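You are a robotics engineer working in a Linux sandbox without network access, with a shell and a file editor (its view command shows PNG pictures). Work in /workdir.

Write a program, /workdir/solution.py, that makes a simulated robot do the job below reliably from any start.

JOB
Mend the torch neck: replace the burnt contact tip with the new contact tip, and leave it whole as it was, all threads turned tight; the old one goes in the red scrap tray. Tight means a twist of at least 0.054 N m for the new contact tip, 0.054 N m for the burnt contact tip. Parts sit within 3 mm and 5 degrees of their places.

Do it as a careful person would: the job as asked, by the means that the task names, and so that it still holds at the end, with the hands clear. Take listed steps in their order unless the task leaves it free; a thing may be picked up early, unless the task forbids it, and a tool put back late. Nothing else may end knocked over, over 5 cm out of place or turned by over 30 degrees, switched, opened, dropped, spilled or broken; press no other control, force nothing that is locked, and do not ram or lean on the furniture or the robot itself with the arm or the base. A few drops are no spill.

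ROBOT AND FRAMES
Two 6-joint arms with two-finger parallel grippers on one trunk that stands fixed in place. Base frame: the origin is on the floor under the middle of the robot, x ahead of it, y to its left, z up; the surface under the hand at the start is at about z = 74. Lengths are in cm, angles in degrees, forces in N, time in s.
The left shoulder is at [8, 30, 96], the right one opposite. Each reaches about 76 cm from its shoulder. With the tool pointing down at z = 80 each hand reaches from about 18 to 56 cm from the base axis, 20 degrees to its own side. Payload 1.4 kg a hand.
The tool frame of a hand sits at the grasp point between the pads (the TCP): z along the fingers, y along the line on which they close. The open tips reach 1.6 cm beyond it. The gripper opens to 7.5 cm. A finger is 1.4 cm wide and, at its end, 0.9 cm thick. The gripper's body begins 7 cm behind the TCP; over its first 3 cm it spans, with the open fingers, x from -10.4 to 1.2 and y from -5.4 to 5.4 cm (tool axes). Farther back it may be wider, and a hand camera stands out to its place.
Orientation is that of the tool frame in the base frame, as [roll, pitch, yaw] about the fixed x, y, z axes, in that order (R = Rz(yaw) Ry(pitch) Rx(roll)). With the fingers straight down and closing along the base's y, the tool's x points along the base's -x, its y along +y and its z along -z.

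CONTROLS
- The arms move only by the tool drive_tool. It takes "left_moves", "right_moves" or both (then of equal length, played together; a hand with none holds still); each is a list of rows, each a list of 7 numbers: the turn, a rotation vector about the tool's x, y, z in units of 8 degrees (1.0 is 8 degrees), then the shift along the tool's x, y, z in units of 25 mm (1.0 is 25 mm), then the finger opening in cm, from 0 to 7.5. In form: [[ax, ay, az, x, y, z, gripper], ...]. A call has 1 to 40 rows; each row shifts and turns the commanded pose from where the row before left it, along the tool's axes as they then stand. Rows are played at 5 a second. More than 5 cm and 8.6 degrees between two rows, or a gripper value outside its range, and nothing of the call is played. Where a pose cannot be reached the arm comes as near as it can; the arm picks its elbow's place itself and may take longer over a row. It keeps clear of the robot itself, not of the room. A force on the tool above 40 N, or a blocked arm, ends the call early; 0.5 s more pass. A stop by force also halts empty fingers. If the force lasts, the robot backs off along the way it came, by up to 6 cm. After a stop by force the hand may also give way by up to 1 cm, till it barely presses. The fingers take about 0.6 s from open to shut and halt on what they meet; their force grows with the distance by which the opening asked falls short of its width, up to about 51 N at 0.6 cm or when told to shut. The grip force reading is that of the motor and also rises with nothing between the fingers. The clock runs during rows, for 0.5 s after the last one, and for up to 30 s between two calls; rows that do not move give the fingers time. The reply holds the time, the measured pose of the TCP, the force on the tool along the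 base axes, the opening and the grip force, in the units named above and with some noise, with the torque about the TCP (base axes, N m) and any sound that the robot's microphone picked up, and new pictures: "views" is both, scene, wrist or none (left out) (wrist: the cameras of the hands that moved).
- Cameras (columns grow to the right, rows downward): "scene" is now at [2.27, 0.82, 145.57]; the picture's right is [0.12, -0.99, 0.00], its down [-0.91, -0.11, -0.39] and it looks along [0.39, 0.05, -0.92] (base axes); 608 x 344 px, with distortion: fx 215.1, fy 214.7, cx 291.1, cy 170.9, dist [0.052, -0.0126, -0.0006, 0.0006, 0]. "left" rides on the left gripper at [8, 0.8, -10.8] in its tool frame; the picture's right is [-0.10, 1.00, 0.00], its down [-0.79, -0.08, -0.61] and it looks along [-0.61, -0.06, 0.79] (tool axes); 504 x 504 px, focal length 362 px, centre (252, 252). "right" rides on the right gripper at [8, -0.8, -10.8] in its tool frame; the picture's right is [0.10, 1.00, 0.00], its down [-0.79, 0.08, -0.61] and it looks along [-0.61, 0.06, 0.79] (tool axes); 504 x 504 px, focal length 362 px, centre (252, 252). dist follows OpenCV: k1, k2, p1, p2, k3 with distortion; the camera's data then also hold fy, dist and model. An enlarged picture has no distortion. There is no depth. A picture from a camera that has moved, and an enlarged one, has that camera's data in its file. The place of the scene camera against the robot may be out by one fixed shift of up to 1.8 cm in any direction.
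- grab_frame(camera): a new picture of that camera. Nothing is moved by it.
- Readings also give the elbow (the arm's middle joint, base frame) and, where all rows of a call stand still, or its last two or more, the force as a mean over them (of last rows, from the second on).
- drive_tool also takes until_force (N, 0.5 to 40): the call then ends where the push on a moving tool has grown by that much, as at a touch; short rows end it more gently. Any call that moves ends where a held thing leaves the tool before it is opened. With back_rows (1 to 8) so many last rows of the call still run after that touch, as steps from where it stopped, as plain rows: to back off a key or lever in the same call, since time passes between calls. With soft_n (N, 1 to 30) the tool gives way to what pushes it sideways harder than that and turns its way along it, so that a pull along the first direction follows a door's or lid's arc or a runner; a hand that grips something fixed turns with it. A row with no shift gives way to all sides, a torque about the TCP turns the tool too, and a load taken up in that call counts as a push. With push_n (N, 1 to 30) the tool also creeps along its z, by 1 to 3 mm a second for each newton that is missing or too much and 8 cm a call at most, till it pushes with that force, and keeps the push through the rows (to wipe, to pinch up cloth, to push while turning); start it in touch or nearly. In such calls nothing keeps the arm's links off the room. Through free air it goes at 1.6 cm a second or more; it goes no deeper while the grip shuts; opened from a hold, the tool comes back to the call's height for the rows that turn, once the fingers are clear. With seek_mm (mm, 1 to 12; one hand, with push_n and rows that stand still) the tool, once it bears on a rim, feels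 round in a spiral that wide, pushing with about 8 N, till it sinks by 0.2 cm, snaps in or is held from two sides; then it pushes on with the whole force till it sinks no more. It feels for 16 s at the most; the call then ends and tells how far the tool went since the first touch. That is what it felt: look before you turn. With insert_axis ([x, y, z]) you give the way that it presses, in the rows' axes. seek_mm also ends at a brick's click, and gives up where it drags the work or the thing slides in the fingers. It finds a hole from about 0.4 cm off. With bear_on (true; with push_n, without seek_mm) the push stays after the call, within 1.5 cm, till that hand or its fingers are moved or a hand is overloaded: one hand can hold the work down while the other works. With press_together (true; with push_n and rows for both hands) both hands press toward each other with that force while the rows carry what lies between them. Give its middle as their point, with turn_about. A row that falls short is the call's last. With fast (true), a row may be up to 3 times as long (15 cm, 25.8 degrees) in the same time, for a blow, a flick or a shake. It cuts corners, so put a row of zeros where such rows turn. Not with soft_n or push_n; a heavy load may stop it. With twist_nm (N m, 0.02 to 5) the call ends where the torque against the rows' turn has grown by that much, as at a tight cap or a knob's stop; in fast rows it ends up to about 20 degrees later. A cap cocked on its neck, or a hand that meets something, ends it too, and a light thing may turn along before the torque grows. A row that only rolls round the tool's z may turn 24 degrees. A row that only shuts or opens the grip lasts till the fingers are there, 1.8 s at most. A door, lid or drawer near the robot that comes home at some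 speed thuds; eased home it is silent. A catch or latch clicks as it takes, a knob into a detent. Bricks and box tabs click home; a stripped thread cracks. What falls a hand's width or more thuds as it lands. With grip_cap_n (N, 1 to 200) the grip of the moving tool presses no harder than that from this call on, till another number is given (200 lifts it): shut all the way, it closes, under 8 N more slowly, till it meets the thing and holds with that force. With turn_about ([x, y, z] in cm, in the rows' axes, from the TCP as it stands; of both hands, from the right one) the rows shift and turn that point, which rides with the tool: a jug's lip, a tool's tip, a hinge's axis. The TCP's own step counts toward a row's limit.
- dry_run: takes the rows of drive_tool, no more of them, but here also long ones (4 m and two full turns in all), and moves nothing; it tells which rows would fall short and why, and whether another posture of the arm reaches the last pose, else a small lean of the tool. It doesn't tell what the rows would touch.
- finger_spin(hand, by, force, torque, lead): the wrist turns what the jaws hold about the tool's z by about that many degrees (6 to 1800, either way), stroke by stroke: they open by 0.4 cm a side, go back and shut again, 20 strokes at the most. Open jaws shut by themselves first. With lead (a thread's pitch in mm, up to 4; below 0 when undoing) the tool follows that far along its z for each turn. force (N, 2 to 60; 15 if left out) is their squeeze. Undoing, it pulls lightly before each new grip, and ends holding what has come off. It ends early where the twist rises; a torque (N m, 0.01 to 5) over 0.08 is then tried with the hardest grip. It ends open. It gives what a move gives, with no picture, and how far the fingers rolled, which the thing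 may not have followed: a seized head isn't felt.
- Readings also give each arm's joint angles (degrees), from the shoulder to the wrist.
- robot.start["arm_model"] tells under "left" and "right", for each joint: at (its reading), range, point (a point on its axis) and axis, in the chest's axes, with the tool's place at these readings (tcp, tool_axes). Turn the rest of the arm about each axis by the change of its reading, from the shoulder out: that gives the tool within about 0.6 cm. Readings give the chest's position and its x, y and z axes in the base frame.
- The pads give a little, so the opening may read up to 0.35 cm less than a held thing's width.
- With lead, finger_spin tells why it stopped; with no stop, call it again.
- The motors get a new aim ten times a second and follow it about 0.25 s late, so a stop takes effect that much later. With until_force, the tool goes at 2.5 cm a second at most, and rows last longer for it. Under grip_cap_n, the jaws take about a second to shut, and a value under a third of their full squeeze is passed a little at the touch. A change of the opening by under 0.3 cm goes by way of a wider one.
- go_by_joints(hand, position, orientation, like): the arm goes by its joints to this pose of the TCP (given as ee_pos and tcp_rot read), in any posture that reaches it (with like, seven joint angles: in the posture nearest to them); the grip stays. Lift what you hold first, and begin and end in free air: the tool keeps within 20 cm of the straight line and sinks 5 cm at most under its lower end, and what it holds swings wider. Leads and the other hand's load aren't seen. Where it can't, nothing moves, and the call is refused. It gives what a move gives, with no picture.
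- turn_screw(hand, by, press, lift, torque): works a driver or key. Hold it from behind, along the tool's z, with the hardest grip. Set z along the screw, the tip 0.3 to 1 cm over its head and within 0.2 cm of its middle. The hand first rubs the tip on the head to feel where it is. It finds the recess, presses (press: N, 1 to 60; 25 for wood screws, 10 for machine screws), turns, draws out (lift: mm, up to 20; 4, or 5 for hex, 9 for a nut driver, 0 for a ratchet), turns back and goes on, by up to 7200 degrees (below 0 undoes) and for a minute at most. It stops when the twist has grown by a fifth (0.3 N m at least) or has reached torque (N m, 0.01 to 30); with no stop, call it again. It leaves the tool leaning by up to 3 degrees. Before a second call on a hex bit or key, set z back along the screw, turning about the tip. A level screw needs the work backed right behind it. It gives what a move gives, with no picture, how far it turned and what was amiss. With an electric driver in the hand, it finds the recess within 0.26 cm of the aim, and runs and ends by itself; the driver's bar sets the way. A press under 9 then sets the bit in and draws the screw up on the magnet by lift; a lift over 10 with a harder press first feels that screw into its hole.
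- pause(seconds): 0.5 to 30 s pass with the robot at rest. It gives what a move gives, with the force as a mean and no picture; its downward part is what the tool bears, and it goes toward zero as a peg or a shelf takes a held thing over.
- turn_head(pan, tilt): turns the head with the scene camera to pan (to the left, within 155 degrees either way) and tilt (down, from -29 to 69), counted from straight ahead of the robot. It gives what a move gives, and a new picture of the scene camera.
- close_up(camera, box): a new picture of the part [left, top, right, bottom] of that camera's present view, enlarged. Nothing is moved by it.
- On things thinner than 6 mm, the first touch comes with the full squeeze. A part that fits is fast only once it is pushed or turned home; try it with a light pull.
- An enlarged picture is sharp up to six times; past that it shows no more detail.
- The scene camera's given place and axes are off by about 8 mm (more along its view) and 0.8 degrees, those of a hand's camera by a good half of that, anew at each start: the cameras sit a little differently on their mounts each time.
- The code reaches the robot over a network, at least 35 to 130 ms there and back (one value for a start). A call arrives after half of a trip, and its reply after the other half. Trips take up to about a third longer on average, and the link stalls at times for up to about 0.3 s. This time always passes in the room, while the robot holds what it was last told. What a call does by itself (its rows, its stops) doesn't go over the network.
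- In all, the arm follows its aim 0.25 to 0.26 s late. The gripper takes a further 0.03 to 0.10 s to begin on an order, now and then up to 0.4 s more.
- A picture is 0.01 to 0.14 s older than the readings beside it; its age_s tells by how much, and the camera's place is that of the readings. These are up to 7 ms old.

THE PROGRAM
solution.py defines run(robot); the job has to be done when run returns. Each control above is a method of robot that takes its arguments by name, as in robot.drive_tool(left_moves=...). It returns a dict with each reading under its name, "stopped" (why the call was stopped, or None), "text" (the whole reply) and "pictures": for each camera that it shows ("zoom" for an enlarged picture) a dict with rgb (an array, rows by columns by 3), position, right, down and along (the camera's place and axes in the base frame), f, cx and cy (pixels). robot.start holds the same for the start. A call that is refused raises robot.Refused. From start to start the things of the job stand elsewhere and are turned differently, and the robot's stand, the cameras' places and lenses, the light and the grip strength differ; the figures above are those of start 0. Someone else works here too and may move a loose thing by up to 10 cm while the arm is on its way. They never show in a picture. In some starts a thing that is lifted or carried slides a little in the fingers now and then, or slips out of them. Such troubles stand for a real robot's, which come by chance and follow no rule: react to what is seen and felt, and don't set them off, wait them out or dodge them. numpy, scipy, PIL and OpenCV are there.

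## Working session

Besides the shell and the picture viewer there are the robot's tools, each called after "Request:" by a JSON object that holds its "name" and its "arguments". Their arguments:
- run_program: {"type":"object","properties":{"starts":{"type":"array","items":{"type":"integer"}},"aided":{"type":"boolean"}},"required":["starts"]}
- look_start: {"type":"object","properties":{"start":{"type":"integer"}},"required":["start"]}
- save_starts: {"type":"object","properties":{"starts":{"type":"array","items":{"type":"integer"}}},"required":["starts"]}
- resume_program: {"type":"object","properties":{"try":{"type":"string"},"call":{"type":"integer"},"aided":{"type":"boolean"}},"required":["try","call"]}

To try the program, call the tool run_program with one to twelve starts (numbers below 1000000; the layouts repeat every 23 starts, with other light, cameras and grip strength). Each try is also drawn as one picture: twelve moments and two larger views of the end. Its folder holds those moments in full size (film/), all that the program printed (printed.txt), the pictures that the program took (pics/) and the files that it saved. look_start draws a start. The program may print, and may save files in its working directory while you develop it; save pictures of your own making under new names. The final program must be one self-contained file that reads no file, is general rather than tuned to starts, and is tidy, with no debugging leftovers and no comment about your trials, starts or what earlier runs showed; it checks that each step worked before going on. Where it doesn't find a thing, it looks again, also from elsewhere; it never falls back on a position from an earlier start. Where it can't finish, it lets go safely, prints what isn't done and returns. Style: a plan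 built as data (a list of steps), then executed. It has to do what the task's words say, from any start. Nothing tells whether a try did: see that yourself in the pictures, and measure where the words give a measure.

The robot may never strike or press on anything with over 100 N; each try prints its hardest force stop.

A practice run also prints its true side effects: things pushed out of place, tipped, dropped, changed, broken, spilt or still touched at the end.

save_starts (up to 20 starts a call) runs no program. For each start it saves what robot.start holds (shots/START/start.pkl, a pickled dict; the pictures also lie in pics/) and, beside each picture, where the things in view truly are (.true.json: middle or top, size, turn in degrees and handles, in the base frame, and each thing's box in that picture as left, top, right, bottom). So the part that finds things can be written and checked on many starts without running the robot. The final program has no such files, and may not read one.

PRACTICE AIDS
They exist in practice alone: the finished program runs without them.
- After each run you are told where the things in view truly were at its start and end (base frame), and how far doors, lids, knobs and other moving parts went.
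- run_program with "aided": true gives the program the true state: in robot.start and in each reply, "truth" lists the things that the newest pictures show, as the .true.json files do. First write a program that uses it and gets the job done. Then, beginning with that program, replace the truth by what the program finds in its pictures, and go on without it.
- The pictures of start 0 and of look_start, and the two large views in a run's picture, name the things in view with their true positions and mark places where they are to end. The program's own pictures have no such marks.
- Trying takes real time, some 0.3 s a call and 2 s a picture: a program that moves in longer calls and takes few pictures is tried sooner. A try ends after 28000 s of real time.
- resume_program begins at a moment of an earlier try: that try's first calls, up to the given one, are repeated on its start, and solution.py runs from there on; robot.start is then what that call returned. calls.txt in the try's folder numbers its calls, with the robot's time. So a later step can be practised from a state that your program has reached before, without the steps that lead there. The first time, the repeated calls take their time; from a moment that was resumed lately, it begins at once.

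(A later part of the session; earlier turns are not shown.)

```bash
cd /workdir; ls; ls bak; wc -l src/*.py; md5sum solution.py bak/final_c12.py; grep -n "HOP" src/*.py
```

```text
__pycache__
bak
log.txt
pics
runs
shots
solution.py
src
start0
tmp
tools
final_c10.py
final_c12.py
final_c8.py
final_c9.py
src_c10
src_c12
src_c13a
src_c4
src_c5
src_c6
src_c7
src_c8
src_c9
   116 src/a_base.py
   320 src/b_arm.py
   231 src/c_fit.py
   222 src/d_eye.py
    58 src/dbg.py
   475 src/e_hand.py
   810 src/f_job.py
     9 src/head.py
    22 src/x_dry.py
     6 src/z_dev.py
    35 src/z_drop.py
    21 src/z_far.py
    18 src/z_lay.py
    29 src/z_rain.py
    15 src/z_slip.py
    36 src/z_tray.py
    34 src/z_wall.py
  2457 total
14175ca1409b7c23820796e3fcacd1a4  solution.py
4cc8e9b45a777fa30a1408c6bc9a6773  bak/final_c12.py
src/f_job.py:14:HOP = 3.6               # how high a pinched part is lifted over what is in its way
src/f_job.py:247:        spine = np.linspace(place.origin, place.at(part.shape.length), 5) + HOP * UP
src/f_job.py:259:                outlets.append((cost, shift + blocked * HOP * UP))
```

```bash
cd /workdir; cat src/f_job.py
```

```text
# ---------------------------------------------------------------- the job

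STROKE = 120            # degrees by which one stroke turns a tip
MOST_STROKES = 30
SCREW_GRIP = 4.4        # the height at which the fingers turn a tip
STROKE_RISE = 0.04      # how far a tip travels in one stroke
CLUTCH_GRIP = 40        # N: the pads slip on a tip well above the twist that is asked, and spare the thread
TIGHT_TWIST = 0.054     # N m
SNAP_PUSH = 18.5        # N: a hand that can push this hard gets the nozzle home
MOST_LEAN = 3.2         # a nozzle that leans more than this is fitted anew
PECKS = (0, 0, -0.12, 0.12, -0.24, 0.24, 0, -0.36, 0.36, -0.18, 0.18, 0)    # shifts along the camera's ray, for a search
HOP = 3.6               # how high a pinched part is lifted over what is in its way
TRAY_SHIFT = 3.2        # how far the tray may be slid aside, once
ATTEMPTS = 10


class Job:
    """The steps of the job, and what has been done of it."""

    def __init__(self, robot):
        self.robot, self.bench = robot, Bench()
        self.hands = [Hand(robot, side, self.bench) for side in ("left", "right")]
        self.hand = self.box = self.picture = self.dark_at_first = None
        self.cramped = None    # a part that can't be seen or gripped where it is
        self.stands = []       # the tool poses from which a cramped part has been reached for
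        self.serving = {}      # which holds are known to serve at the neck, with the bench as it is now
        self.offers = 0        # how often the held part has been brought to the neck
        self.refits = 0        # how often the nozzle has been pulled off again
        self.pans = itertools.cycle([0, 25, -25])
        self.thread = 0        # degrees that it took to undo the burnt tip
        self.tray_shifted = self.scrapped = self.tight = self.closed = False

    # -- looking over the bench

    def overview(self):
        """A picture of the bench from the head, with both hands out of its way."""
        for hand in self.hands:
            hand.rest()
        picture = self.robot.close_up(camera="scene", box=self.box)["pictures"]["zoom"]
        self.picture = dict(picture, camera=camera_pose(picture), cast=colour_cast(picture["rgb"]))
        note("overview", picture=self.picture)
        return self.picture

    def look_round(self):
        bench = self.bench
        view = self.robot.turn_head(pan=next(self.pans), tilt=58)["pictures"]["scene"]
        corners = [(x, y, TABLE) for x in (18, 76) for y in (-42, 42)]
        corners = np.clip(pixel(view, apply(np.linalg.inv(camera_pose(view)), corners)), 0, view["rgb"].shape[1::-1])
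        self.box = np.r_[corners.min(0), corners.max(0)].astype(int).tolist()
        picture = self.overview()
        if not bench.find_neck(picture):
            raise Trouble("the torch neck is not to be seen")
        if not bench.find_tray(picture):
            raise Trouble("the scrap tray is not to be seen")
        self.dark_at_first = cv2.dilate(sooty(picture), np.ones((3, 3), np.uint8))
        bench.nozzle.place, bench.burnt.place = Sighting(bench.neck, UP), Sighting(bench.neck + SEAT_HEIGHT * UP, UP)
        self.survey(picture)
        others = [bench.tray[:3, 3]] + ([bench.new.middle()] if bench.new.place else [])
        self.hand = min(self.hands, key=lambda hand: max(hand.reach(bench.neck) + 12, *map(hand.reach, others)))

    def survey(self, picture=None):
        """Bring what is known of the loose things up to date."""
        bench, picture = self.bench, picture or self.overview()
        bench.find_leaflet(picture)
        bench.find_tray(picture)
        self.serving = {}
        for part in bench.parts:
            if bench.on_neck(part) or (part is bench.burnt and self.scrapped) or (self.hand and self.hand.part is part):
                continue
            colour = part.colour(picture) * (1 - self.dark_at_first if part is bench.burnt else 1)
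            part.likely = [guesses[0] for guesses in bench.candidates(part, picture, colour)[:3]]
            if part.likely and part.likely[0].quality > 0.65:
                part.place = part.likely[0]
            note("survey", name=part.name, likely=[(p.origin, p.axis, round(p.quality, 2)) for p in part.likely])

    def search(self, part):
        """Look for a part with the hand camera: wherever the head sees something like it, then all round the neck
        and behind the tray."""
        hand, neck = self.hand, self.bench.neck
        across = heading(hand.bearing(neck) + 90)
        points = [place.at(part.shape.middle) for place in dict.fromkeys(part.likely + [part.place]) if place is not None]
        looks = [(point, 0) for point in points] + list(itertools.product(points[:1], (-75, 75)))
        looks += [(neck + aside * across, offset) for offset, aside in
                  ((-70, 0), (70, 0), (0, 0), (0, 15), (0, -15), (-70, -14), (70, 14))]
        behind_tray = self.bench.tray[:3, 3] + 6 * unit(self.bench.tray[:3, 3] * (1 - UP)) + 3 * UP
        looks += [(behind_tray, offset) for offset in (-90, -45, 45, 90)]
        best = None
        for point, offset in looks:
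            yaw = hand.bearing(point) + offset
            if not any(hand.look_from(point + rise * UP - 9 * heading(yaw), yaw, 0) for rise in (9, 14, 19)):
                continue
            found = hand.examine(part, neck, 40)
            if found is not None and (best is None or found.quality > best.quality):
                best = found
                if best.quality > CLEAR_VIEW:
                    break
        part.place = best
        if best is None:
            self.cramped = part
            raise Trouble("the %s is not to be seen" % part.name)

    def look_at_neck(self):
        """See whether a part that has been lost sits on the neck."""
        bench, hand = self.bench, self.hand
        lost = [part for part in bench.parts if part.place is None and part is not hand.part]
        lost = [part for part in lost if not (part is bench.burnt and self.scrapped)]
        if not lost or hand.part is not None or not hand.calibrated:
            return
        yaw = hand.bearing(bench.neck)
        if not hand.look_from(bench.neck + 11 * UP - 4 * heading(yaw), yaw, 15):
            return
        hand.fingers(7.5)
        for part in lost:
            place = Sighting(bench.neck + UP * (0 if part is bench.nozzle else SEAT_HEIGHT), UP)
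            found = hand.sight(part.shape, part.colour, place, 1.2, 4)
            if found is not None and np.linalg.norm(found.origin - place.origin) < 1.2:
                part.place = place

    # -- fetching and putting down

    def use(self, hand):
        if hand is not self.hand:
            self.hand.rest()
            self.hand = hand
        if not hand.calibrated:
            hand.calibrate()

    def yaws_at_neck(self, hand, part, hold):
        """The span of yaws in which the hand can fit a part that it holds so, or None. A tip needs room for a stroke;
        the nozzle goes back turned as it was, unless that is far off the arm's bearing."""
        if lean_of(hold) < -30:    # the part would hide the holder from the camera
            return None
        neck, opening = self.bench.neck, 2 * part.shape.radius
        if part is self.bench.nozzle:
            aside = wrapped(hand.gripped_at - part.turned - hand.bearing(upright(hold, neck, 0)[:3, 3]))
            heights, span, aside = (0, 8), 0, aside if abs(aside) < 50 else 0
        else:
            heights, span, aside = (SEAT_HEIGHT + 0.4, 6), STROKE, 0
        yaws = hand.widest_turn(lambda yaw: [upright(hold, neck + h * UP, yaw) for h in heights], span, opening, aside)
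        return yaws if yaws and yaws[1] - yaws[0] >= span / 3 else None

    def serves(self, hand, part, tool):
        """Whether the hand could take a part, gripped in this pose, to where it has to go."""
        hold = part.place.moved(np.linalg.inv(tool))
        if part is self.bench.burnt:
            reaches = [other.reach(self.bench.tray[:3, 3]) for other in self.hands]
            return hand.reach(self.bench.tray[:3, 3]) <= max(50, min(reaches))
        if self.bench.on_neck(part):
            return not self.tight or (hand.calibrated and hand.hardest_push(hold.origin, hand.solve(tool)) > 1.15 * SNAP_PUSH)
        key = hand, part, round(lean_of(hold) / 3)
        if key not in self.serving:
            self.serving[key] = self.yaws_at_neck(hand, part, hold) is not None
        return self.serving[key]

    def grips(self, part, skip):
        """The grips (hand, yaw, lean) within reach that touch only the parts in `skip`, the best first,
        each with whether it serves."""
        grips = [(cost + (hand is not self.hand) * (1 if hand.calibrated else 2.5), hand, yaw, lean)
                 for hand in self.hands for cost, yaw, lean in hand.grips(part, skip)]
        for _, hand, yaw, lean in sorted(grips, key=lambda grip: grip[0]):
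            tool = grip_pose(part, yaw, lean)
            if all(hand.solve(t, margin=4) is not None for t in (tool, backed(tool, HOVER), hand.lifted(part, tool))):
                yield (hand, yaw, lean), self.serves(hand, part, tool)

    def choose_grip(self, part):
        """The hand, yaw and lean with which a part is best picked up, or None. If need be, a finger may brush a loose tip."""
        for skip in ([part], [part, self.bench.burnt, self.bench.new]):
            fallback = None
            for grip, serves in self.grips(part, skip):
                if serves:
                    note("grip", name=part.name, hand=grip[0].side, yaw=round(wrapped(grip[1] - grip[0].bearing(part.middle()))), lean=grip[2])
                    return grip
                fallback = fallback or grip
            if fallback is not None:
                note("grip", name=part.name, fallback=fallback[0].side, yaw=round(wrapped(fallback[1] - fallback[0].bearing(part.middle()))), lean=fallback[2])
                return fallback
        return None

    def handy(self, part, place):
        """Whether there would be a grip that serves if the held part came to rest at a place, or a little askew of it."""
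        def works(degrees):
            part.place = place.moved(swung(np.eye(4), place.at(part.shape.middle), UP * math.radians(degrees)))
            found = any(serves for _, serves in self.grips(part, [part]))
            part.place = None
            return found
        return works(0) if place.standing() else works(-10) and works(10)

    def hover_at(self, part):
        """Bring open fingers before a part, following it if it is not where it was. Returns the grip that is meant."""
        bench, seen = self.bench, self.bench.on_neck(part)
        for _ in range(5):
            if not seen:
                self.survey()
                if part.place is None or part.doubted or self.choose_grip(part) is None:
                    self.search(part)
            if part is bench.burnt and bench.in_tray(part.middle()):
                raise Trouble("the burnt tip is in the scrap tray already")
            part.doubted, guess, grip = True, part.place, self.choose_grip(part)
            if not bench.on_neck(part) and (grip is None or len(part.tried) > 2):
                self.cramped = part
            if grip is None or self.cramped is part:
                raise Trouble("there is no way to grip the %s where it is" % part.name)
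            hand, yaw, lean = grip
            self.use(hand)
            part.tried.append(grip)
            hand.fingers(2 * part.shape.radius + 2.2, grip_cap_n=200)
            hand.go(backed(grip_pose(part, yaw, lean), HOVER))
            if bench.on_neck(part):
                part.place = hand.sight(part.shape, part.colour, guess, 2.5, 3)
                if part.place is None:
                    raise Trouble("the %s is not to be seen on the neck" % part.name)
            else:
                part.place = hand.examine(part, part.middle(), 12) or hand.sight(part.shape, part.colour, guess, 2.5, 6)
            seen = part.place is not None
            if seen and np.linalg.norm(part.place.origin - guess.origin) < 1.5 and angle(part.place.axis, guess.axis) < 15:
                return grip
            note("ELSEWHERE", name=part.name, guess=guess.origin, found=part.place and part.place.origin)
            part.tried.pop()
        raise Trouble("the %s is not where it seems to be" % part.name)

    def fetch(self, part):
        """Have a part in the fingers, wherever it is now."""
        if self.hand.part is part:
            return
        if self.hand.part is not None:
            self.put_down()
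        hand, yaw, lean = self.hover_at(part)
        hand.close_in(part, yaw, lean)
        tool = hand.tool()
        target = hand.lifted(part, tool)
        if self.bench.on_neck(part) and not hand.pull(4.8, 1.2):
            raise Trouble("the %s does not come off" % part.name)
        part.place = None
        hand.slide(shifted(tool, UP * max(2.0, (hand.tool() - tool)[2, 3] + 0.5)), 0.5)
        hand.slide(target, 0.6)
        hand.feel()
        part.doubted, part.tried = False, []

    def outlets(self, part):
        """The ways (cost, shift) by which a part would come farther into the open, the best first.
        The shift rises where the part has to be lifted over something."""
        bench, place, middle = self.bench, part.place, part.middle()
        bare, outlets = bench.bare(self.picture), []
        edge, wide = brink(bare), part.shape.length / 2 + 1
        spine = np.linspace(place.origin, place.at(part.shape.length), 5) + HOP * UP
        for far, off in itertools.product((4, 7, 10, 13), range(0, 360, 20)):
            shift = far * heading(yaw_of(place.axis) + off)
            point, gaps = middle + shift, bench.distances(np.linspace(middle, middle + shift, 11), [part])
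            blocked = (np.diff(np.minimum(gaps, wide)) < -0.1).any()
            overhead = bench.distances(np.vstack(np.linspace(spine, spine + shift, 11)), [part]).min()
            if not blocked or (gaps[-1] > wide and overhead > part.shape.radius):
                part.place = place.moved(shifted(np.eye(4), shift))
                free = min(bare[tuple(cell_of(point))] + 2, gaps[-1] + 1, 0.7 * np.linalg.norm((point - bench.neck)[:2]), 7)
                free += 2 * any(self.grips(part, [part]))
                stretch = max(abs(self.hand.reach(point) - 37) - 7, 0)
                cost = 0.1 * far + 0.2 * stretch + 0.2 * edge[tuple(cell_of(point))] + 2 * blocked - free
                outlets.append((cost, shift + blocked * HOP * UP))
        part.place = place
        return sorted(outlets, key=lambda outlet: outlet[0])

    def drags(self, part, stands, shifts):
        """The ways (hand, tool pose, opening, shift) to move a part from one of some stands by one of some shifts."""
        descents = [(price + (hand is not self.hand) + 3 * sum(np.abs(tool - t).max() < 0.3 for t in self.stands),
                     hand, tool, opening) for hand in self.hands for price, tool, opening in hand.descents(part, stands)]
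< truncated lines 267-499 >
...l's pose before that."""
        hand, foot = self.hand, self.hand.hold.origin
        way, step = hand.shoulder_way(foot)
        over = hand.tool(hand.trace([upright(hand.hold, aim, yaw)])[0] + 0.6 * step)
        hand.settle(over, foot, (0.06, 0.06, 0.25, 1.2, 8), 8, way)
        over = hand.tool()
        hand.bob(foot, aim[2] - depth)
        hand.feel()
        return over

    def feel_in(self, yaw, depth, sunk, aside):
        """Peck at the holder's top till the held part's foot goes `sunk` deeper than it does on the rim; a first
        peck `aside` gauges that rim. Returns the point at which the foot went in."""
        hand = self.hand
        mouth = self.line_up(yaw, 0.8)
        aim, rests = mouth + aside * heading(yaw + 90), []
        for shift in PECKS:
            over = self.peck(aim, yaw, depth)
            level = apply(hand.tool(), hand.hold.origin)[2]
            rim = np.median([apply(tool, hand.hold.origin)[2] for tool in rests] or [mouth[2] - 0.25])
            note("peck", aim=aim - mouth, foot=apply(hand.tool(), hand.hold.origin) - mouth, rim=round(rim - mouth[2], 2), force=hand.force)
            if level < rim - sunk and (rests or not aside):
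                return aim
            rests.append(hand.tool())
            hand.check_hold()
            # A picture tells little along the camera's ray; that the foot rests on the rim makes up for it.
            foot = apply(hand.tool(), hand.hold.origin)
            off, along = foot - self.mouth(), unit(foot - hand.camera()[:3, 3])
            note("off", seen=off, along=along)
            if off[2] < -sunk - 0.08 and np.linalg.norm(off[:2]) < 0.2:    # a part that slides in the fingers spoils the gauge
                return aim
            off -= along * off[2] * along[2] / (along[2] ** 2 + 0.07)
            start = apply(over, hand.hold.origin)
            aim = start + hand.shoulder_way(hand.hold.origin)[0] * (mouth - start)[2]
            aim[:2] += shift * unit(along[:2]) - off[:2]
            hand.bob(hand.hold.origin, foot[2] + 0.75)
        raise Trouble("the %s does not go over the holder's top" % hand.part.name)

    def bring_to_neck(self, part, height):
        """Fetch a part and hold it over the neck. Returns the span of yaws that is open to the hand."""
        self.offers = self.offers + 1 if self.hand.part is part else 1
        self.fetch(part)
        hand = self.hand
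        yaws = self.yaws_at_neck(hand, part, hand.hold) if hand.check_hold() and self.offers <= 3 else None
        if yaws is None:
            self.put_down()
            raise Trouble("the %s has to be gripped anew" % part.name)
        hand.go(upright(hand.hold, self.bench.neck + height * UP, yaws[1]))
        hand.anchor()
        return yaws

    # -- the steps

    def calibrate(self):
        self.hand.calibrate()

    def take_nozzle_off(self):
        self.fetch(self.bench.nozzle)
        self.hand.check_hold()
        self.put_down()

    def make_room(self):
        """Drag the cramped part into the open; failing that, move the nozzle, which may hide or block it."""
        part, nozzle = self.cramped, self.bench.nozzle
        self.cramped, part.tried = None, []
        if part.place is not None and self.bring_out(part):
            return
        if part is not nozzle and nozzle.place is not None and not self.bench.on_neck(nozzle):
            before = nozzle.middle()
            if part.place is None or np.linalg.norm(part.middle() - before) < 12:
                self.fetch(nozzle)
                self.hand.check_hold()
                self.put_down([before] + ([] if part.place is None else [part.middle()]))

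    def unscrew(self):
        hand, burnt = self.hand, self.bench.burnt
        start, degrees = self.reach_for_tip(1)
        for _ in range(MOST_STROKES):
            self.stroke(burnt, start, degrees, 200)
            self.thread += degrees
            tool = hand.tool()
            if hand.comes_free():
                hold = Sighting(self.bench.neck + (MOUTH_HEIGHT - 0.3) * UP, UP).moved(np.linalg.inv(tool))
                hand.part, hand.hold, burnt.place = burnt, hold, None
                hand.slide(shifted(tool, 3.5 * UP), 0.5)
                return hand.feel()
            self.stroke_back(start, degrees)
        raise Trouble("the burnt tip does not come loose")

    def scrap(self):
        bench, burnt = self.bench, self.bench.burnt
        if self.hand.part is not burnt:
            self.scrapped = burnt.place is not None and bench.in_tray(burnt.middle())
            if self.scrapped:
                return
            self.fetch(burnt)
        hand = self.hand
        for _ in range(2):
            tray, target = bench.tray, self.way_into_tray()
            if np.abs(hand.miss(shifted(target, HOVER * UP), HELD, (1.2, 1.2, 1.2, 5, 10))[0]).max() > 1:
                hand.go(shifted(target, HOVER * UP))
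                self.look_at_tray()
        hand.anchor()
        for height in (4, 0):
            if np.linalg.norm((bench.tray - tray)[:3, 3]) > 1.5:
                raise Trouble("the scrap tray has moved")
            hand.slide(shifted(target, height * UP), 0.6)
            self.look_at_tray()
        if not bench.in_tray(apply(hand.tool(), hand.hold.at(burnt.shape.middle)), margin=1.5):
            raise Trouble("the scrap tray has moved")
        hand.let_go(HOVER)
        picture = hand.snap()
        note("hand", arm=hand, picture=picture)
        bench.find_tray(picture)
        self.scrapped = any(bench.in_tray(guesses[0].at(burnt.shape.middle)) for guesses in bench.candidates(burnt, picture))
        if not self.scrapped:
            self.survey()
            self.scrapped = burnt.place is None or bench.in_tray(burnt.middle())

    def way_into_tray(self):
        """The tool pose in which the held part is let go, as near the middle of the tray's floor as can be."""
        hand = self.hand
        for across, height, along in itertools.product((0, -1.3, 1.3), (0.3, 1.5), (0, -2.5, 2.5)):
            point = apply(self.bench.tray, [along, across, TRAY_FLOOR + height])
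            way = next(hand.ways_down(point, [15, -8, 0, 8, 22, 30, 38, 45, 52], HOVER), None)
            if way is not None:
                note("tray_way", along=along, height=height, yaw=round(way[0] - hand.bearing(point)), lean=way[1])
                return hand.laid(point, *way)
        self.put_down()
        raise Trouble("the scrap tray is out of the %s hand's reach" % hand.side)

    def look_at_tray(self):
        self.hand.feel()
        if not self.bench.find_tray(self.hand.snap()):
            picture = self.robot.close_up(camera="scene", box=self.box)["pictures"]["zoom"]
            if not self.bench.find_tray(dict(picture, camera=camera_pose(picture), cast=self.picture["cast"])):
                raise Trouble("the scrap tray is not to be seen")

    def start_tip(self):
        new = self.bench.new
        low, high = self.bring_to_neck(new, 5.5)
        hand = self.hand
        for _ in range(3):
            self.feel_in(high, depth=0.7, sunk=0.14, aside=0.45)
            hand.anchor()
            hand.follow(hand.arc(shifted(hand.tool(), -0.35 * UP), self.bench.neck, low - high, -STROKE_RISE))
            note("turned", foot=apply(hand.tool(), hand.hold.origin) - self.bench.neck, force=hand.force)
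            hand.feel()
            if not hand.comes_free():
                break
            hand.slide(shifted(hand.tool(), 1.5 * UP), 0.4)
            hand.feel()
            hand.go(upright(hand.hold, self.bench.neck + 5 * UP, high))
        else:
            raise Trouble("the new tip does not take the thread")
        new.place = Sighting(self.bench.neck + SEAT_HEIGHT * UP, UP)
        hand.let_go(4)
        if math.isinf(self.seating(new, MOUTH_HEIGHT - 0.4)[0]):
            new.place = None
            raise Trouble("the new tip did not stay in the holder")

    def tighten(self):
        """Turn till the tip sits on its shoulder and the pads slip on it against more than the twist that is asked."""
        hand, new = self.hand, self.bench.new
        start, degrees = self.reach_for_tip(-1)
        twists = []
        for count in range(1, MOST_STROKES):
            twists.append(self.stroke(new, start, degrees, CLUTCH_GRIP))
            self.stroke_back(start, degrees)
            if count * abs(degrees) > self.thread and count > 2 and min(twists[-2:]) > TIGHT_TWIST + 0.04:
                if self.seating(new, SEAT_HEIGHT)[0] < SEAT_HEIGHT + 0.2:
                    self.tight = True
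                    return hand.let_go()
        raise Trouble("the new tip does not come tight")

    def set_nozzle(self):
        """Set the nozzle over the holder. A hand whose posture is too soft to push it home lets go."""
        nozzle = self.bench.nozzle
        yaw = self.bring_to_neck(nozzle, 8)[1]
        hand = self.hand
        hand.slide(upright(hand.hold, self.line_up(yaw, 4.1) + 0.9 * UP, yaw), 0.4)
        foot = self.feel_in(yaw, depth=1.4, sunk=0.5, aside=0) + (LOOSE_HEIGHT - MOUTH_HEIGHT) * UP
        nozzle.place = Sighting(foot, UP)
        note("push_power", most=hand.hardest_push(hand.hold.origin, hand.q), lean=lean_of(hand.hold))
        if hand.hardest_push(hand.hold.origin, hand.q) < SNAP_PUSH:
            self.leave_nozzle()

    def leave_nozzle(self):
        """Leave the nozzle loose on the neck, to be gripped anew."""
        hand = self.hand
        hand.feel()
        hand.slide(upright(hand.hold, self.bench.nozzle.place.origin + 0.4 * UP, hand.yaw()), 0.25)
        hand.let_go(HOVER)

    def push_nozzle(self):
        """Push till the nozzle snaps on, try it with a light pull, and see that it sits home and upright."""
        bench, nozzle = self.bench, self.bench.nozzle
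        if self.hand.part is not nozzle:
            hand, yaw, lean = self.hover_at(nozzle)
            hand.close_in(nozzle, yaw, lean)
            hand.check_hold()
        hand, home = self.hand, np.r_[nozzle.place.origin[:2], bench.neck[2]]
        target = upright(hand.hold, home, hand.yaw())
        aims = hand.led(hand.line(target, 0.25))
        pushes = [aims[-1] + force * hand.per_newton(hand.hold.origin, hand.q) for force in range(2, 33, 2)]
        aims += [aim for aim in pushes if np.linalg.norm((hand.tool(aim) - target)[:3, 3]) < LONGEST_LEAD]
        snapped = False
        for first in range(0, len(aims), 2):
            hand.send(aims[first:first + 2])
            note("push", foot=apply(hand.tool(), hand.hold.origin) - home, force=hand.force, tilt=np.degrees(hand.hold.moved(hand.tool()).axis[:2]))
            if snapped or hand.force[2] > 32:
                break
            snapped = "snap" in hand.reply["text"] and (apply(hand.tool(), hand.hold.origin) - home)[2] < 0.6
        hand.anchor()
        if hand.comes_free():
            self.leave_nozzle()
            raise Trouble("the nozzle does not snap on")
        nozzle.place = Sighting(bench.neck, UP)
        hand.let_go(HOVER)
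        height, lean = self.seating(nozzle, 0)
        if height > (0.25 if snapped else 0.12):
            raise Trouble("the nozzle is not home")
        if lean > MOST_LEAN and self.refits < 2:
            self.refits += 1
            self.fetch(nozzle)
            raise Trouble("the nozzle snapped on askew")
        self.closed = True

    def withdraw(self):
        for hand in self.hands:
            hand.rest()

    # -- after trouble

    def recover(self):
        """Get the hand clear, keeping only a part that is loose in it, and look at the bench anew."""
        hand = self.hand
        if hand is None:
            return
        hand.read(self.robot.pause(seconds=1.0))
        hand.anchor()
        part = hand.part
        if part is not None and hand.opening > 0.5:
            part.place = hand.hold.moved(hand.tool())
            if not self.bench.on_neck(part) or hand.comes_free():
                by_neck = np.linalg.norm(part.place.origin - self.bench.neck - 4 * UP) < 5.5
                lift = max(0, (self.bench.neck[2] + 8 if by_neck else TABLE + 5) - part.place.origin[2])
                part.place = None
                return hand.slide(shifted(hand.tool(), lift * UP), 0.5)
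        elif part is not None:
            part.place = hand.part = None
        if hand.grip < 1 or hand.clearance(hand.q) < 2:
            hand.let_go(4)
        self.look_at_neck()
        self.survey()


Step = collections.namedtuple("Step", "name act done")
PLAN = [
    Step("find the torch neck and the scrap tray", Job.look_round, lambda job: job.hand is not None),
    Step("calibrate the hand on the neck", Job.calibrate, lambda job: job.hand.calibrated),
    Step("take the nozzle off", Job.take_nozzle_off,
         lambda job: job.tight or not (job.bench.on_neck(job.bench.nozzle) or job.hand.part is job.bench.nozzle)),
    Step("make room to grip a cramped part", Job.make_room, lambda job: job.cramped is None),
    Step("unscrew the burnt tip", Job.unscrew, lambda job: not job.bench.on_neck(job.bench.burnt)),
    Step("put the burnt tip in the scrap tray", Job.scrap, lambda job: job.scrapped),
    Step("start the new tip in its thread", Job.start_tip, lambda job: job.bench.on_neck(job.bench.new)),
    Step("screw the new tip tight", Job.tighten, lambda job: job.tight),
    Step("set the nozzle on the neck", Job.set_nozzle, lambda job: job.bench.on_neck(job.bench.nozzle)),
    Step("push the nozzle home", Job.push_nozzle, lambda job: job.closed),
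    Step("draw the hands clear", Job.withdraw, lambda job: all(hand.resting() for hand in job.hands)),
]
# What is left to do when a step of the plan can't be finished.
RETREAT = [
    Step("put down what the hand holds", Job.put_down, lambda job: job.hand is None or job.hand.part is None),
    PLAN[-1],
]


def attempt(job, act):
    """Whether an action went through; whatever stops it, the hand must not be left where it is."""
    try:
        act(job)
    except Exception as trouble:
        print("Trouble:", trouble)
        note("TROUBLE", what=trouble if isinstance(trouble, Trouble) else "CRASH " + traceback.format_exc())
        return False
    return True


def carry_out(job, plan):
    """Keep taking the first step that is not done. Returns whether all of them got done."""
    tries = collections.Counter()
    while True:
        step = next((step for step in plan if not step.done(job)), None)
        if step is None:
            return True
        tries[step] += 1
        if tries[step] > ATTEMPTS:
            return False
        note("STEP", name=step.name)
        if not attempt(job, step.act):
            attempt(job, Job.recover)


def run(robot):
    job = Job(robot)
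    if carry_out(job, PLAN):
        print("Done: the new tip is tight, the nozzle is on, and the burnt tip is in the scrap tray.")
    else:
        carry_out(job, RETREAT)
        print("Not done:", "; ".join(step.name for step in PLAN if job.hand is None or not step.done(job)))
```

```bash
cd /workdir; sed -n 262,502p src/f_job.py
```

```text
    def drags(self, part, stands, shifts):
        """The ways (hand, tool pose, opening, shift) to move a part from one of some stands by one of some shifts."""
        descents = [(price + (hand is not self.hand) + 3 * sum(np.abs(tool - t).max() < 0.3 for t in self.stands),
                     hand, tool, opening) for hand in self.hands for price, tool, opening in hand.descents(part, stands)]
        for _, hand, tool, opening in sorted(descents, key=lambda descent: descent[0]):
            if all(hand.solve(shifted(tool, rise * UP)) is not None for rise in (0, HOVER)):
                yield from ((hand, tool, opening, shift) for shift in shifts if hand.can_shift(part, tool, opening, shift))

    def pushes(self, part, outlets):
        """The ways to push a lying part to an outlet with shut fingers, best lengthwise."""
        sides = collections.defaultdict(list)
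        for _, shift in sorted(outlets, key=lambda outlet: outlet[0] - 2 * abs(unit(outlet[1]) @ part.place.axis)):
            if not shift[2] and not part.place.standing():
                sides[round(yaw_of(shift), 3)].append(shift)
        for shifts in sides.values():
            yield from self.drags(part, functools.partial(pokes, way=unit(shifts[0])), shifts)

    def tray_drags(self, part):
        """The ways (hand, tool pose, opening, shift) to take the tray by its rim and slide it off a part that lies by it."""
        bench, tray = self.bench, self.bench.tray
        corners = apply(tray, TRAY_SIZE * [(1, 1, 0.3), (-1, 1, 0.3), (-1, -1, 0.3), (1, -1, 0.3)])
        outline = np.vstack(np.linspace(corners, np.roll(corners, 1, 0), 12))
        edge = brink(bench.bare(self.picture))

        def gap(shift):
            return box_distances(part.middle()[None], shifted(tray, shift), TRAY_WALLS)[0]

        def clear(shift):
            gaps = [bench.distances(outline + share * shift, [TRAY_WALLS]).min() for share in (0, 0.5, 1)]
            return min(gaps) > min(gaps[0] - 0.1, 0.6) and edge[tuple(cell_of(tray[:3, 3] + shift))] < ROLLING_ROOM - 8
        if self.tray_shifted or bench.in_tray(part.middle()) or gap(0) > 6:
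            return
        shifts = [TRAY_SHIFT * heading(yaw) for yaw in range(0, 360, 20)]
        for shift in sorted((shift for shift in shifts if gap(shift) > gap(0) + 1.5 and clear(shift)), key=gap, reverse=True):
            for hand, lean, side, way in itertools.product((self.hand, *self.hands), (15, 0, 30), range(0, 360, 90), (-90, 90)):
                point = apply(tray, (TRAY_SIZE - 0.2) * heading(side) + (TRAY_SIZE[2] - 0.6) * UP)
                tool = tool_pose(point, yaw_of(tray[:3, 0]) + side + way, lean, HELD)
                if hand.room(tool, 3.4) > 0.6 and hand.solve(shifted(tool, HOVER * UP)) is not None:
                    if hand.solve(tool) is not None and hand.can_shift(TRAY_WALLS, tool, 3.4, shift):
                        yield hand, tool, 3.4, shift

    def come_over(self, hand, tool, opening):
        self.use(hand)
        hand.fingers(opening, grip_cap_n=15)
        hand.go(shifted(tool, HOVER * UP))

    def drag_tray(self, hand, tool, opening, shift):
        before = self.bench.tray
        note("drag_tray", hand=hand.side, at=apply(np.linalg.inv(before), apply(tool, HELD)), shift=shift, z=tool[:3, 2])
        self.come_over(hand, tool, opening)
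        self.look_at_tray()
        if np.linalg.norm((self.bench.tray - before)[:3, 3]) > 1.2:
            raise Trouble("the scrap tray has moved")
        self.tray_shifted = True
        hand.shut_at(tool)
        hand.slide(shifted(tool, shift), 0.3)
        self.bench.tray = shifted(before, shift)
        hand.let_go()

    def drag(self, part, hand, tool, opening, shift):
        """Pinch or push a part and so move it by a shift."""
        note("drag", name=part.name, hand=hand.side, middle=part.middle(), shift=shift, opening=round(opening, 1), z=tool[:3, 2], y=tool[:3, 1], axis=part.place.axis)
        self.come_over(hand, tool, opening)
        self.stands.append(tool)
        found = hand.examine(part, part.middle(), 3)
        if found is not None and found.quality > CLEAR_VIEW and angle(found.axis, part.place.axis) < 15:
            note("drag_look", by=found.at(part.shape.middle) - part.middle())
            tool, part.place = shifted(tool, (found.at(part.shape.middle) - part.middle()) * (1 - UP)), found
        hand.shut_at(tool)
        if opening and hand.opening < 0.5:
            raise Trouble("the fingers did not close on the %s" % part.name)
        stops = [shift + 0.15 * UP]
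        if shift[2]:
            hand.fingers(0, grip_cap_n=200)
            stops = [shift * UP, shift, shift * (1 - UP) + (TABLE - part.floor()) * UP]
        for stop in stops:
            hand.slide(shifted(tool, stop), 0.4)
        part.place = part.place.moved(shifted(np.eye(4), stop))
        hand.let_go()

    def bring_out(self, part):
        """Pinch a part and move it into the open, or else slide the tray off it, or else push it; whether there was a way."""
        self.search(part)
        outlets, drag = self.outlets(part), functools.partial(self.drag, part)
        for act, ways in ((drag, self.drags(part, pinches, [shift for _, shift in outlets[:25]])),
                          (self.drag_tray, self.tray_drags(part)), (drag, self.pushes(part, outlets))):
            for way in ways:
                act(*way)
                return True
        return False

    def lift_off_neck(self):
        """Lift a part that is held over the neck well clear of it: one that has slid in the fingers may still be round the tip."""
        hand, neck = self.hand, self.bench.neck
        off = apply(hand.tool(), hand.hold.origin) - neck
        if np.linalg.norm(off[:2]) < 2.5 and -2 < off[2] < CLEAR_HEIGHT - 0.5:
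            hand.slide(hand.tool(hand.raised(hand.q, neck[2] + CLEAR_HEIGHT)), 0.5)
            note("lifted", before=off, after=apply(hand.tool(), hand.hold.origin) - neck)
            hand.feel()

    def put_down(self, avoid=()):
        """Stand or lay the held part on a bare piece of the bench, out of the way of what is still to be done
        and so that it can be gripped anew. A part that can't be stood up is best laid across the arm's bearing."""
        bench, hand, part = self.bench, self.hand, self.hand.part
        self.lift_off_neck()
        lean, aside = lean_of(hand.hold), 0
        if not -29 < lean < 54:
            lean, aside = lean - math.copysign(90, lean), 80
        needed = [np.full(3, np.inf), *avoid]
        if bench.new.place is not None and not bench.on_neck(bench.new):
            grip = self.choose_grip(bench.new)
            tools = [backed(grip_pose(bench.new, *grip[1:]), back) for back in (0, HOVER)] if grip else []
            needed += [point for tool in tools for point in apply(tool, hand_points(3.4)) if point[2] < TABLE + 9]
        needed, bare = np.array(needed), bench.bare(self.picture)
        edge = brink(bare)

        def cost(point):
            away = np.linalg.norm((needed - point)[:, :2], axis=1).min()
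            free = min(bare[tuple(cell_of(point))], bench.distances(point[None] + UP)[0], 6.5)
            stretch = max(abs(hand.reach(point) - 37) - 7, 0)
            carry = np.linalg.norm((point - bench.neck)[:2])
            return 0.3 * carry + 0.2 * stretch + 0.6 * edge[tuple(cell_of(point))] - free - min(away, 5)
        floor = bench.neck - NECK_HEIGHT * UP
        points = [floor + far * heading(yaw) for far in range(6, 23, 2) for yaw in range(0, 360, 12)]
        points = [point for point in sorted(points, key=cost)[:60] if bare[tuple(cell_of(point))] > 3]
        ways = ((point, *way) for point in points for way in hand.ways_down(point, [lean], HOVER + 2, aside))
        first = next(ways, None)
        if first is None:
            raise Trouble("there is no room on the bench for the %s" % part.name)
        ways = itertools.islice(itertools.chain([first], ways), 150)
        point, yaw, lean = next((way for way in ways if self.handy(part, hand.hold.moved(hand.laid(*way)))), first)
        note("put_down", point=point, yaw=round(yaw - hand.bearing(point)), lean=round(lean), bare=round(bare[tuple(cell_of(point))], 1), first=point is first[0])
        hand.go(shifted(hand.laid(point, yaw, lean), 4 * UP))
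        hand.feel()
        if part is not bench.burnt and hand.check_hold():
            lean += wrapped(4 * (lean_of(hand.hold) - lean)) / 4
        target = hand.laid(point, yaw, lean)
        hand.anchor()
        hand.slide(shifted(target, UP), 0.7)
        hand.slide(shifted(target, -0.7 * UP), 0.25)
        note("down", rest=(hand.tool() - target)[:3, 3], force=hand.force)
        hand.feel()
        part.place = hand.hold.moved(hand.tool())
        hand.let_go()

    # -- turning a tip

    def reach_for_tip(self, way):
        """Bring the open fingers round the tip on the neck. Returns the pose at which a stroke begins, and its turn."""
        hand, neck = self.hand, self.bench.neck
        best = None
        for lean in (15, 22, 30, 38):
            yaws = hand.widest_turn(lambda yaw: [tool_pose(neck + h * UP, yaw, lean, HELD) for h in (SCREW_GRIP, 9)], STROKE, 3.0)
            if yaws and (best is None or yaws[1] - yaws[0] > best[2] - best[1] + 1):
                best = lean, *yaws
            if best and best[2] - best[1] > STROKE - 1:
                break
        if best is None or best[2] - best[1] < STROKE / 3:
            raise Trouble("the %s hand can't turn round the neck" % hand.side)
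        lean, low, high = best
        start = tool_pose(neck + SCREW_GRIP * UP, low if way > 0 else high, lean, HELD)
        hand.fingers(3.2)
        hand.go(shifted(start, 4.5 * UP))
        hand.anchor()
        if hand.sight(HOLDER, brass, Sighting(neck, UP), 0.8, 2) is None:
            raise Trouble("the tip's holder is not to be seen")
        hand.slide(start, 0.6)
        note("strokes", lean=lean, low=low - hand.bearing(neck), high=high - hand.bearing(neck))
        return start, way * (high - low)

    def stroke(self, part, start, degrees, grip):
        """Grip the tip on the neck and turn it once. Returns the twist that the hand feels at the end."""
        hand = self.hand
        if hand.settle(start, HELD, (0.15, 0.2, 0.2, 1.5, 6)) > 3:
            raise Trouble("the fingers can't be brought round the %s" % part.name)
        hand.fingers(0, 4 if grip > 100 else 7, grip_cap_n=grip)
        if hand.opening < 0.5:
            part.place = None
        hand.check_grip(part)
        start = shifted(start, UP * (apply(hand.tool(), HELD) - apply(start, HELD)))
        path = hand.arc(start, self.bench.neck, degrees, STROKE_RISE * degrees / STROKE)
        aims = hand.led(path)
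        hand.send(aims + aims[-1:] * 2)
        twist = -math.copysign(1, degrees) * hand.moment[2]
        note("stroke", twist=twist, lag=(hand.q - hand.aim).round(1), force=hand.force, moment=hand.moment, at=apply(hand.tool(), HELD) - self.bench.neck, o=hand.opening)
        hand.send(path[-1:])
        return twist

    def stroke_back(self, start, degrees):
        hand, neck = self.hand, self.bench.neck
        hand.fingers(3.0, 3)
        hand.follow(hand.arc(swung(start, neck, UP * math.radians(degrees)), neck, -degrees))

    def seating(self, part, expected):
        """How high the foot of a part on the neck is, measured against the neck itself, and how much the part leans.
        Both are infinite if it is not there."""
        hand, neck = self.hand, self.bench.neck
        found = hand.sight(part.shape, part.colour, Sighting(neck + expected * UP, UP), 0.8, 2)
        if found is None:
            return math.inf, math.inf
        eye, middle = hand.camera()[:3, 3], found.at(part.shape.middle)
        holder = None if part is self.bench.nozzle else hand.sight(HOLDER, brass, Sighting(neck, UP), 0.8, 2)
        base = neck + HOLDER.middle * UP if holder is None else holder.at(HOLDER.middle)
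        far = np.linalg.norm((neck - eye)[:2])
        levels = [eye[2] + (p - eye)[2] * far / np.linalg.norm((p - eye)[:2]) for p in (middle, base)]
        height = levels[0] - part.shape.middle - levels[1] + HOLDER.middle
        note("height", name=part.name, height=height, plain=found.origin - neck, lean=np.degrees(found.axis[:2]))
        return (height, angle(found.axis, UP)) if np.linalg.norm((middle - base)[:2]) < 0.7 else (math.inf, math.inf)

    # -- fitting a part to the neck

    def mouth(self):
        """Where the hand camera sees the middle of the holder's top; if that is out of view, a tip in it tells."""
        neck, marks = self.bench.neck, [(HOLDER, brass, 0)] + [(TIP, copper, SEAT_HEIGHT)] * self.tight
        for shape, colour, height in marks:
            found = self.hand.sight(shape, colour, Sighting(neck + height * UP, UP), 0.8, 1.5)
            if found is not None and np.linalg.norm(found.origin - neck - height * UP) < 1.2:
                return found.at(shape.middle) + (MOUTH_HEIGHT - height - shape.middle) * UP
        raise Trouble("the tip's holder is not to be seen")

    def line_up(self, yaw, height):
        """Hold the part upright with its foot at a height over the holder's top. Returns the middle of that top."""
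        hand, tolerance = self.hand, (0.2, 0.2, 0.3, 2, 8)
        for _ in range(3):
            if not hand.check_hold():
                raise Trouble("the %s can't be made out in the fingers" % hand.part.name)
            mouth = self.mouth()
            target = upright(hand.hold, mouth + height * UP, yaw)
            miss = np.abs(hand.miss(target, hand.hold.origin, tolerance)[0]).max()
            if miss > 2.5:
                hand.slide(target, 0.4)
            if hand.settle(target, hand.hold.origin, tolerance) < 1.3 and miss < 2.5:
                break
        return mouth

    def peck(self, aim, yaw, depth):
        """Lower the held part onto a point, aiming `depth` below it. Returns the tool's pose before that."""
        hand, foot = self.hand, self.hand.hold.origin
        way, step = hand.shoulder_way(foot)
        over = hand.tool(hand.trace([upright(hand.hold, aim, yaw)])[0] + 0.6 * step)
```

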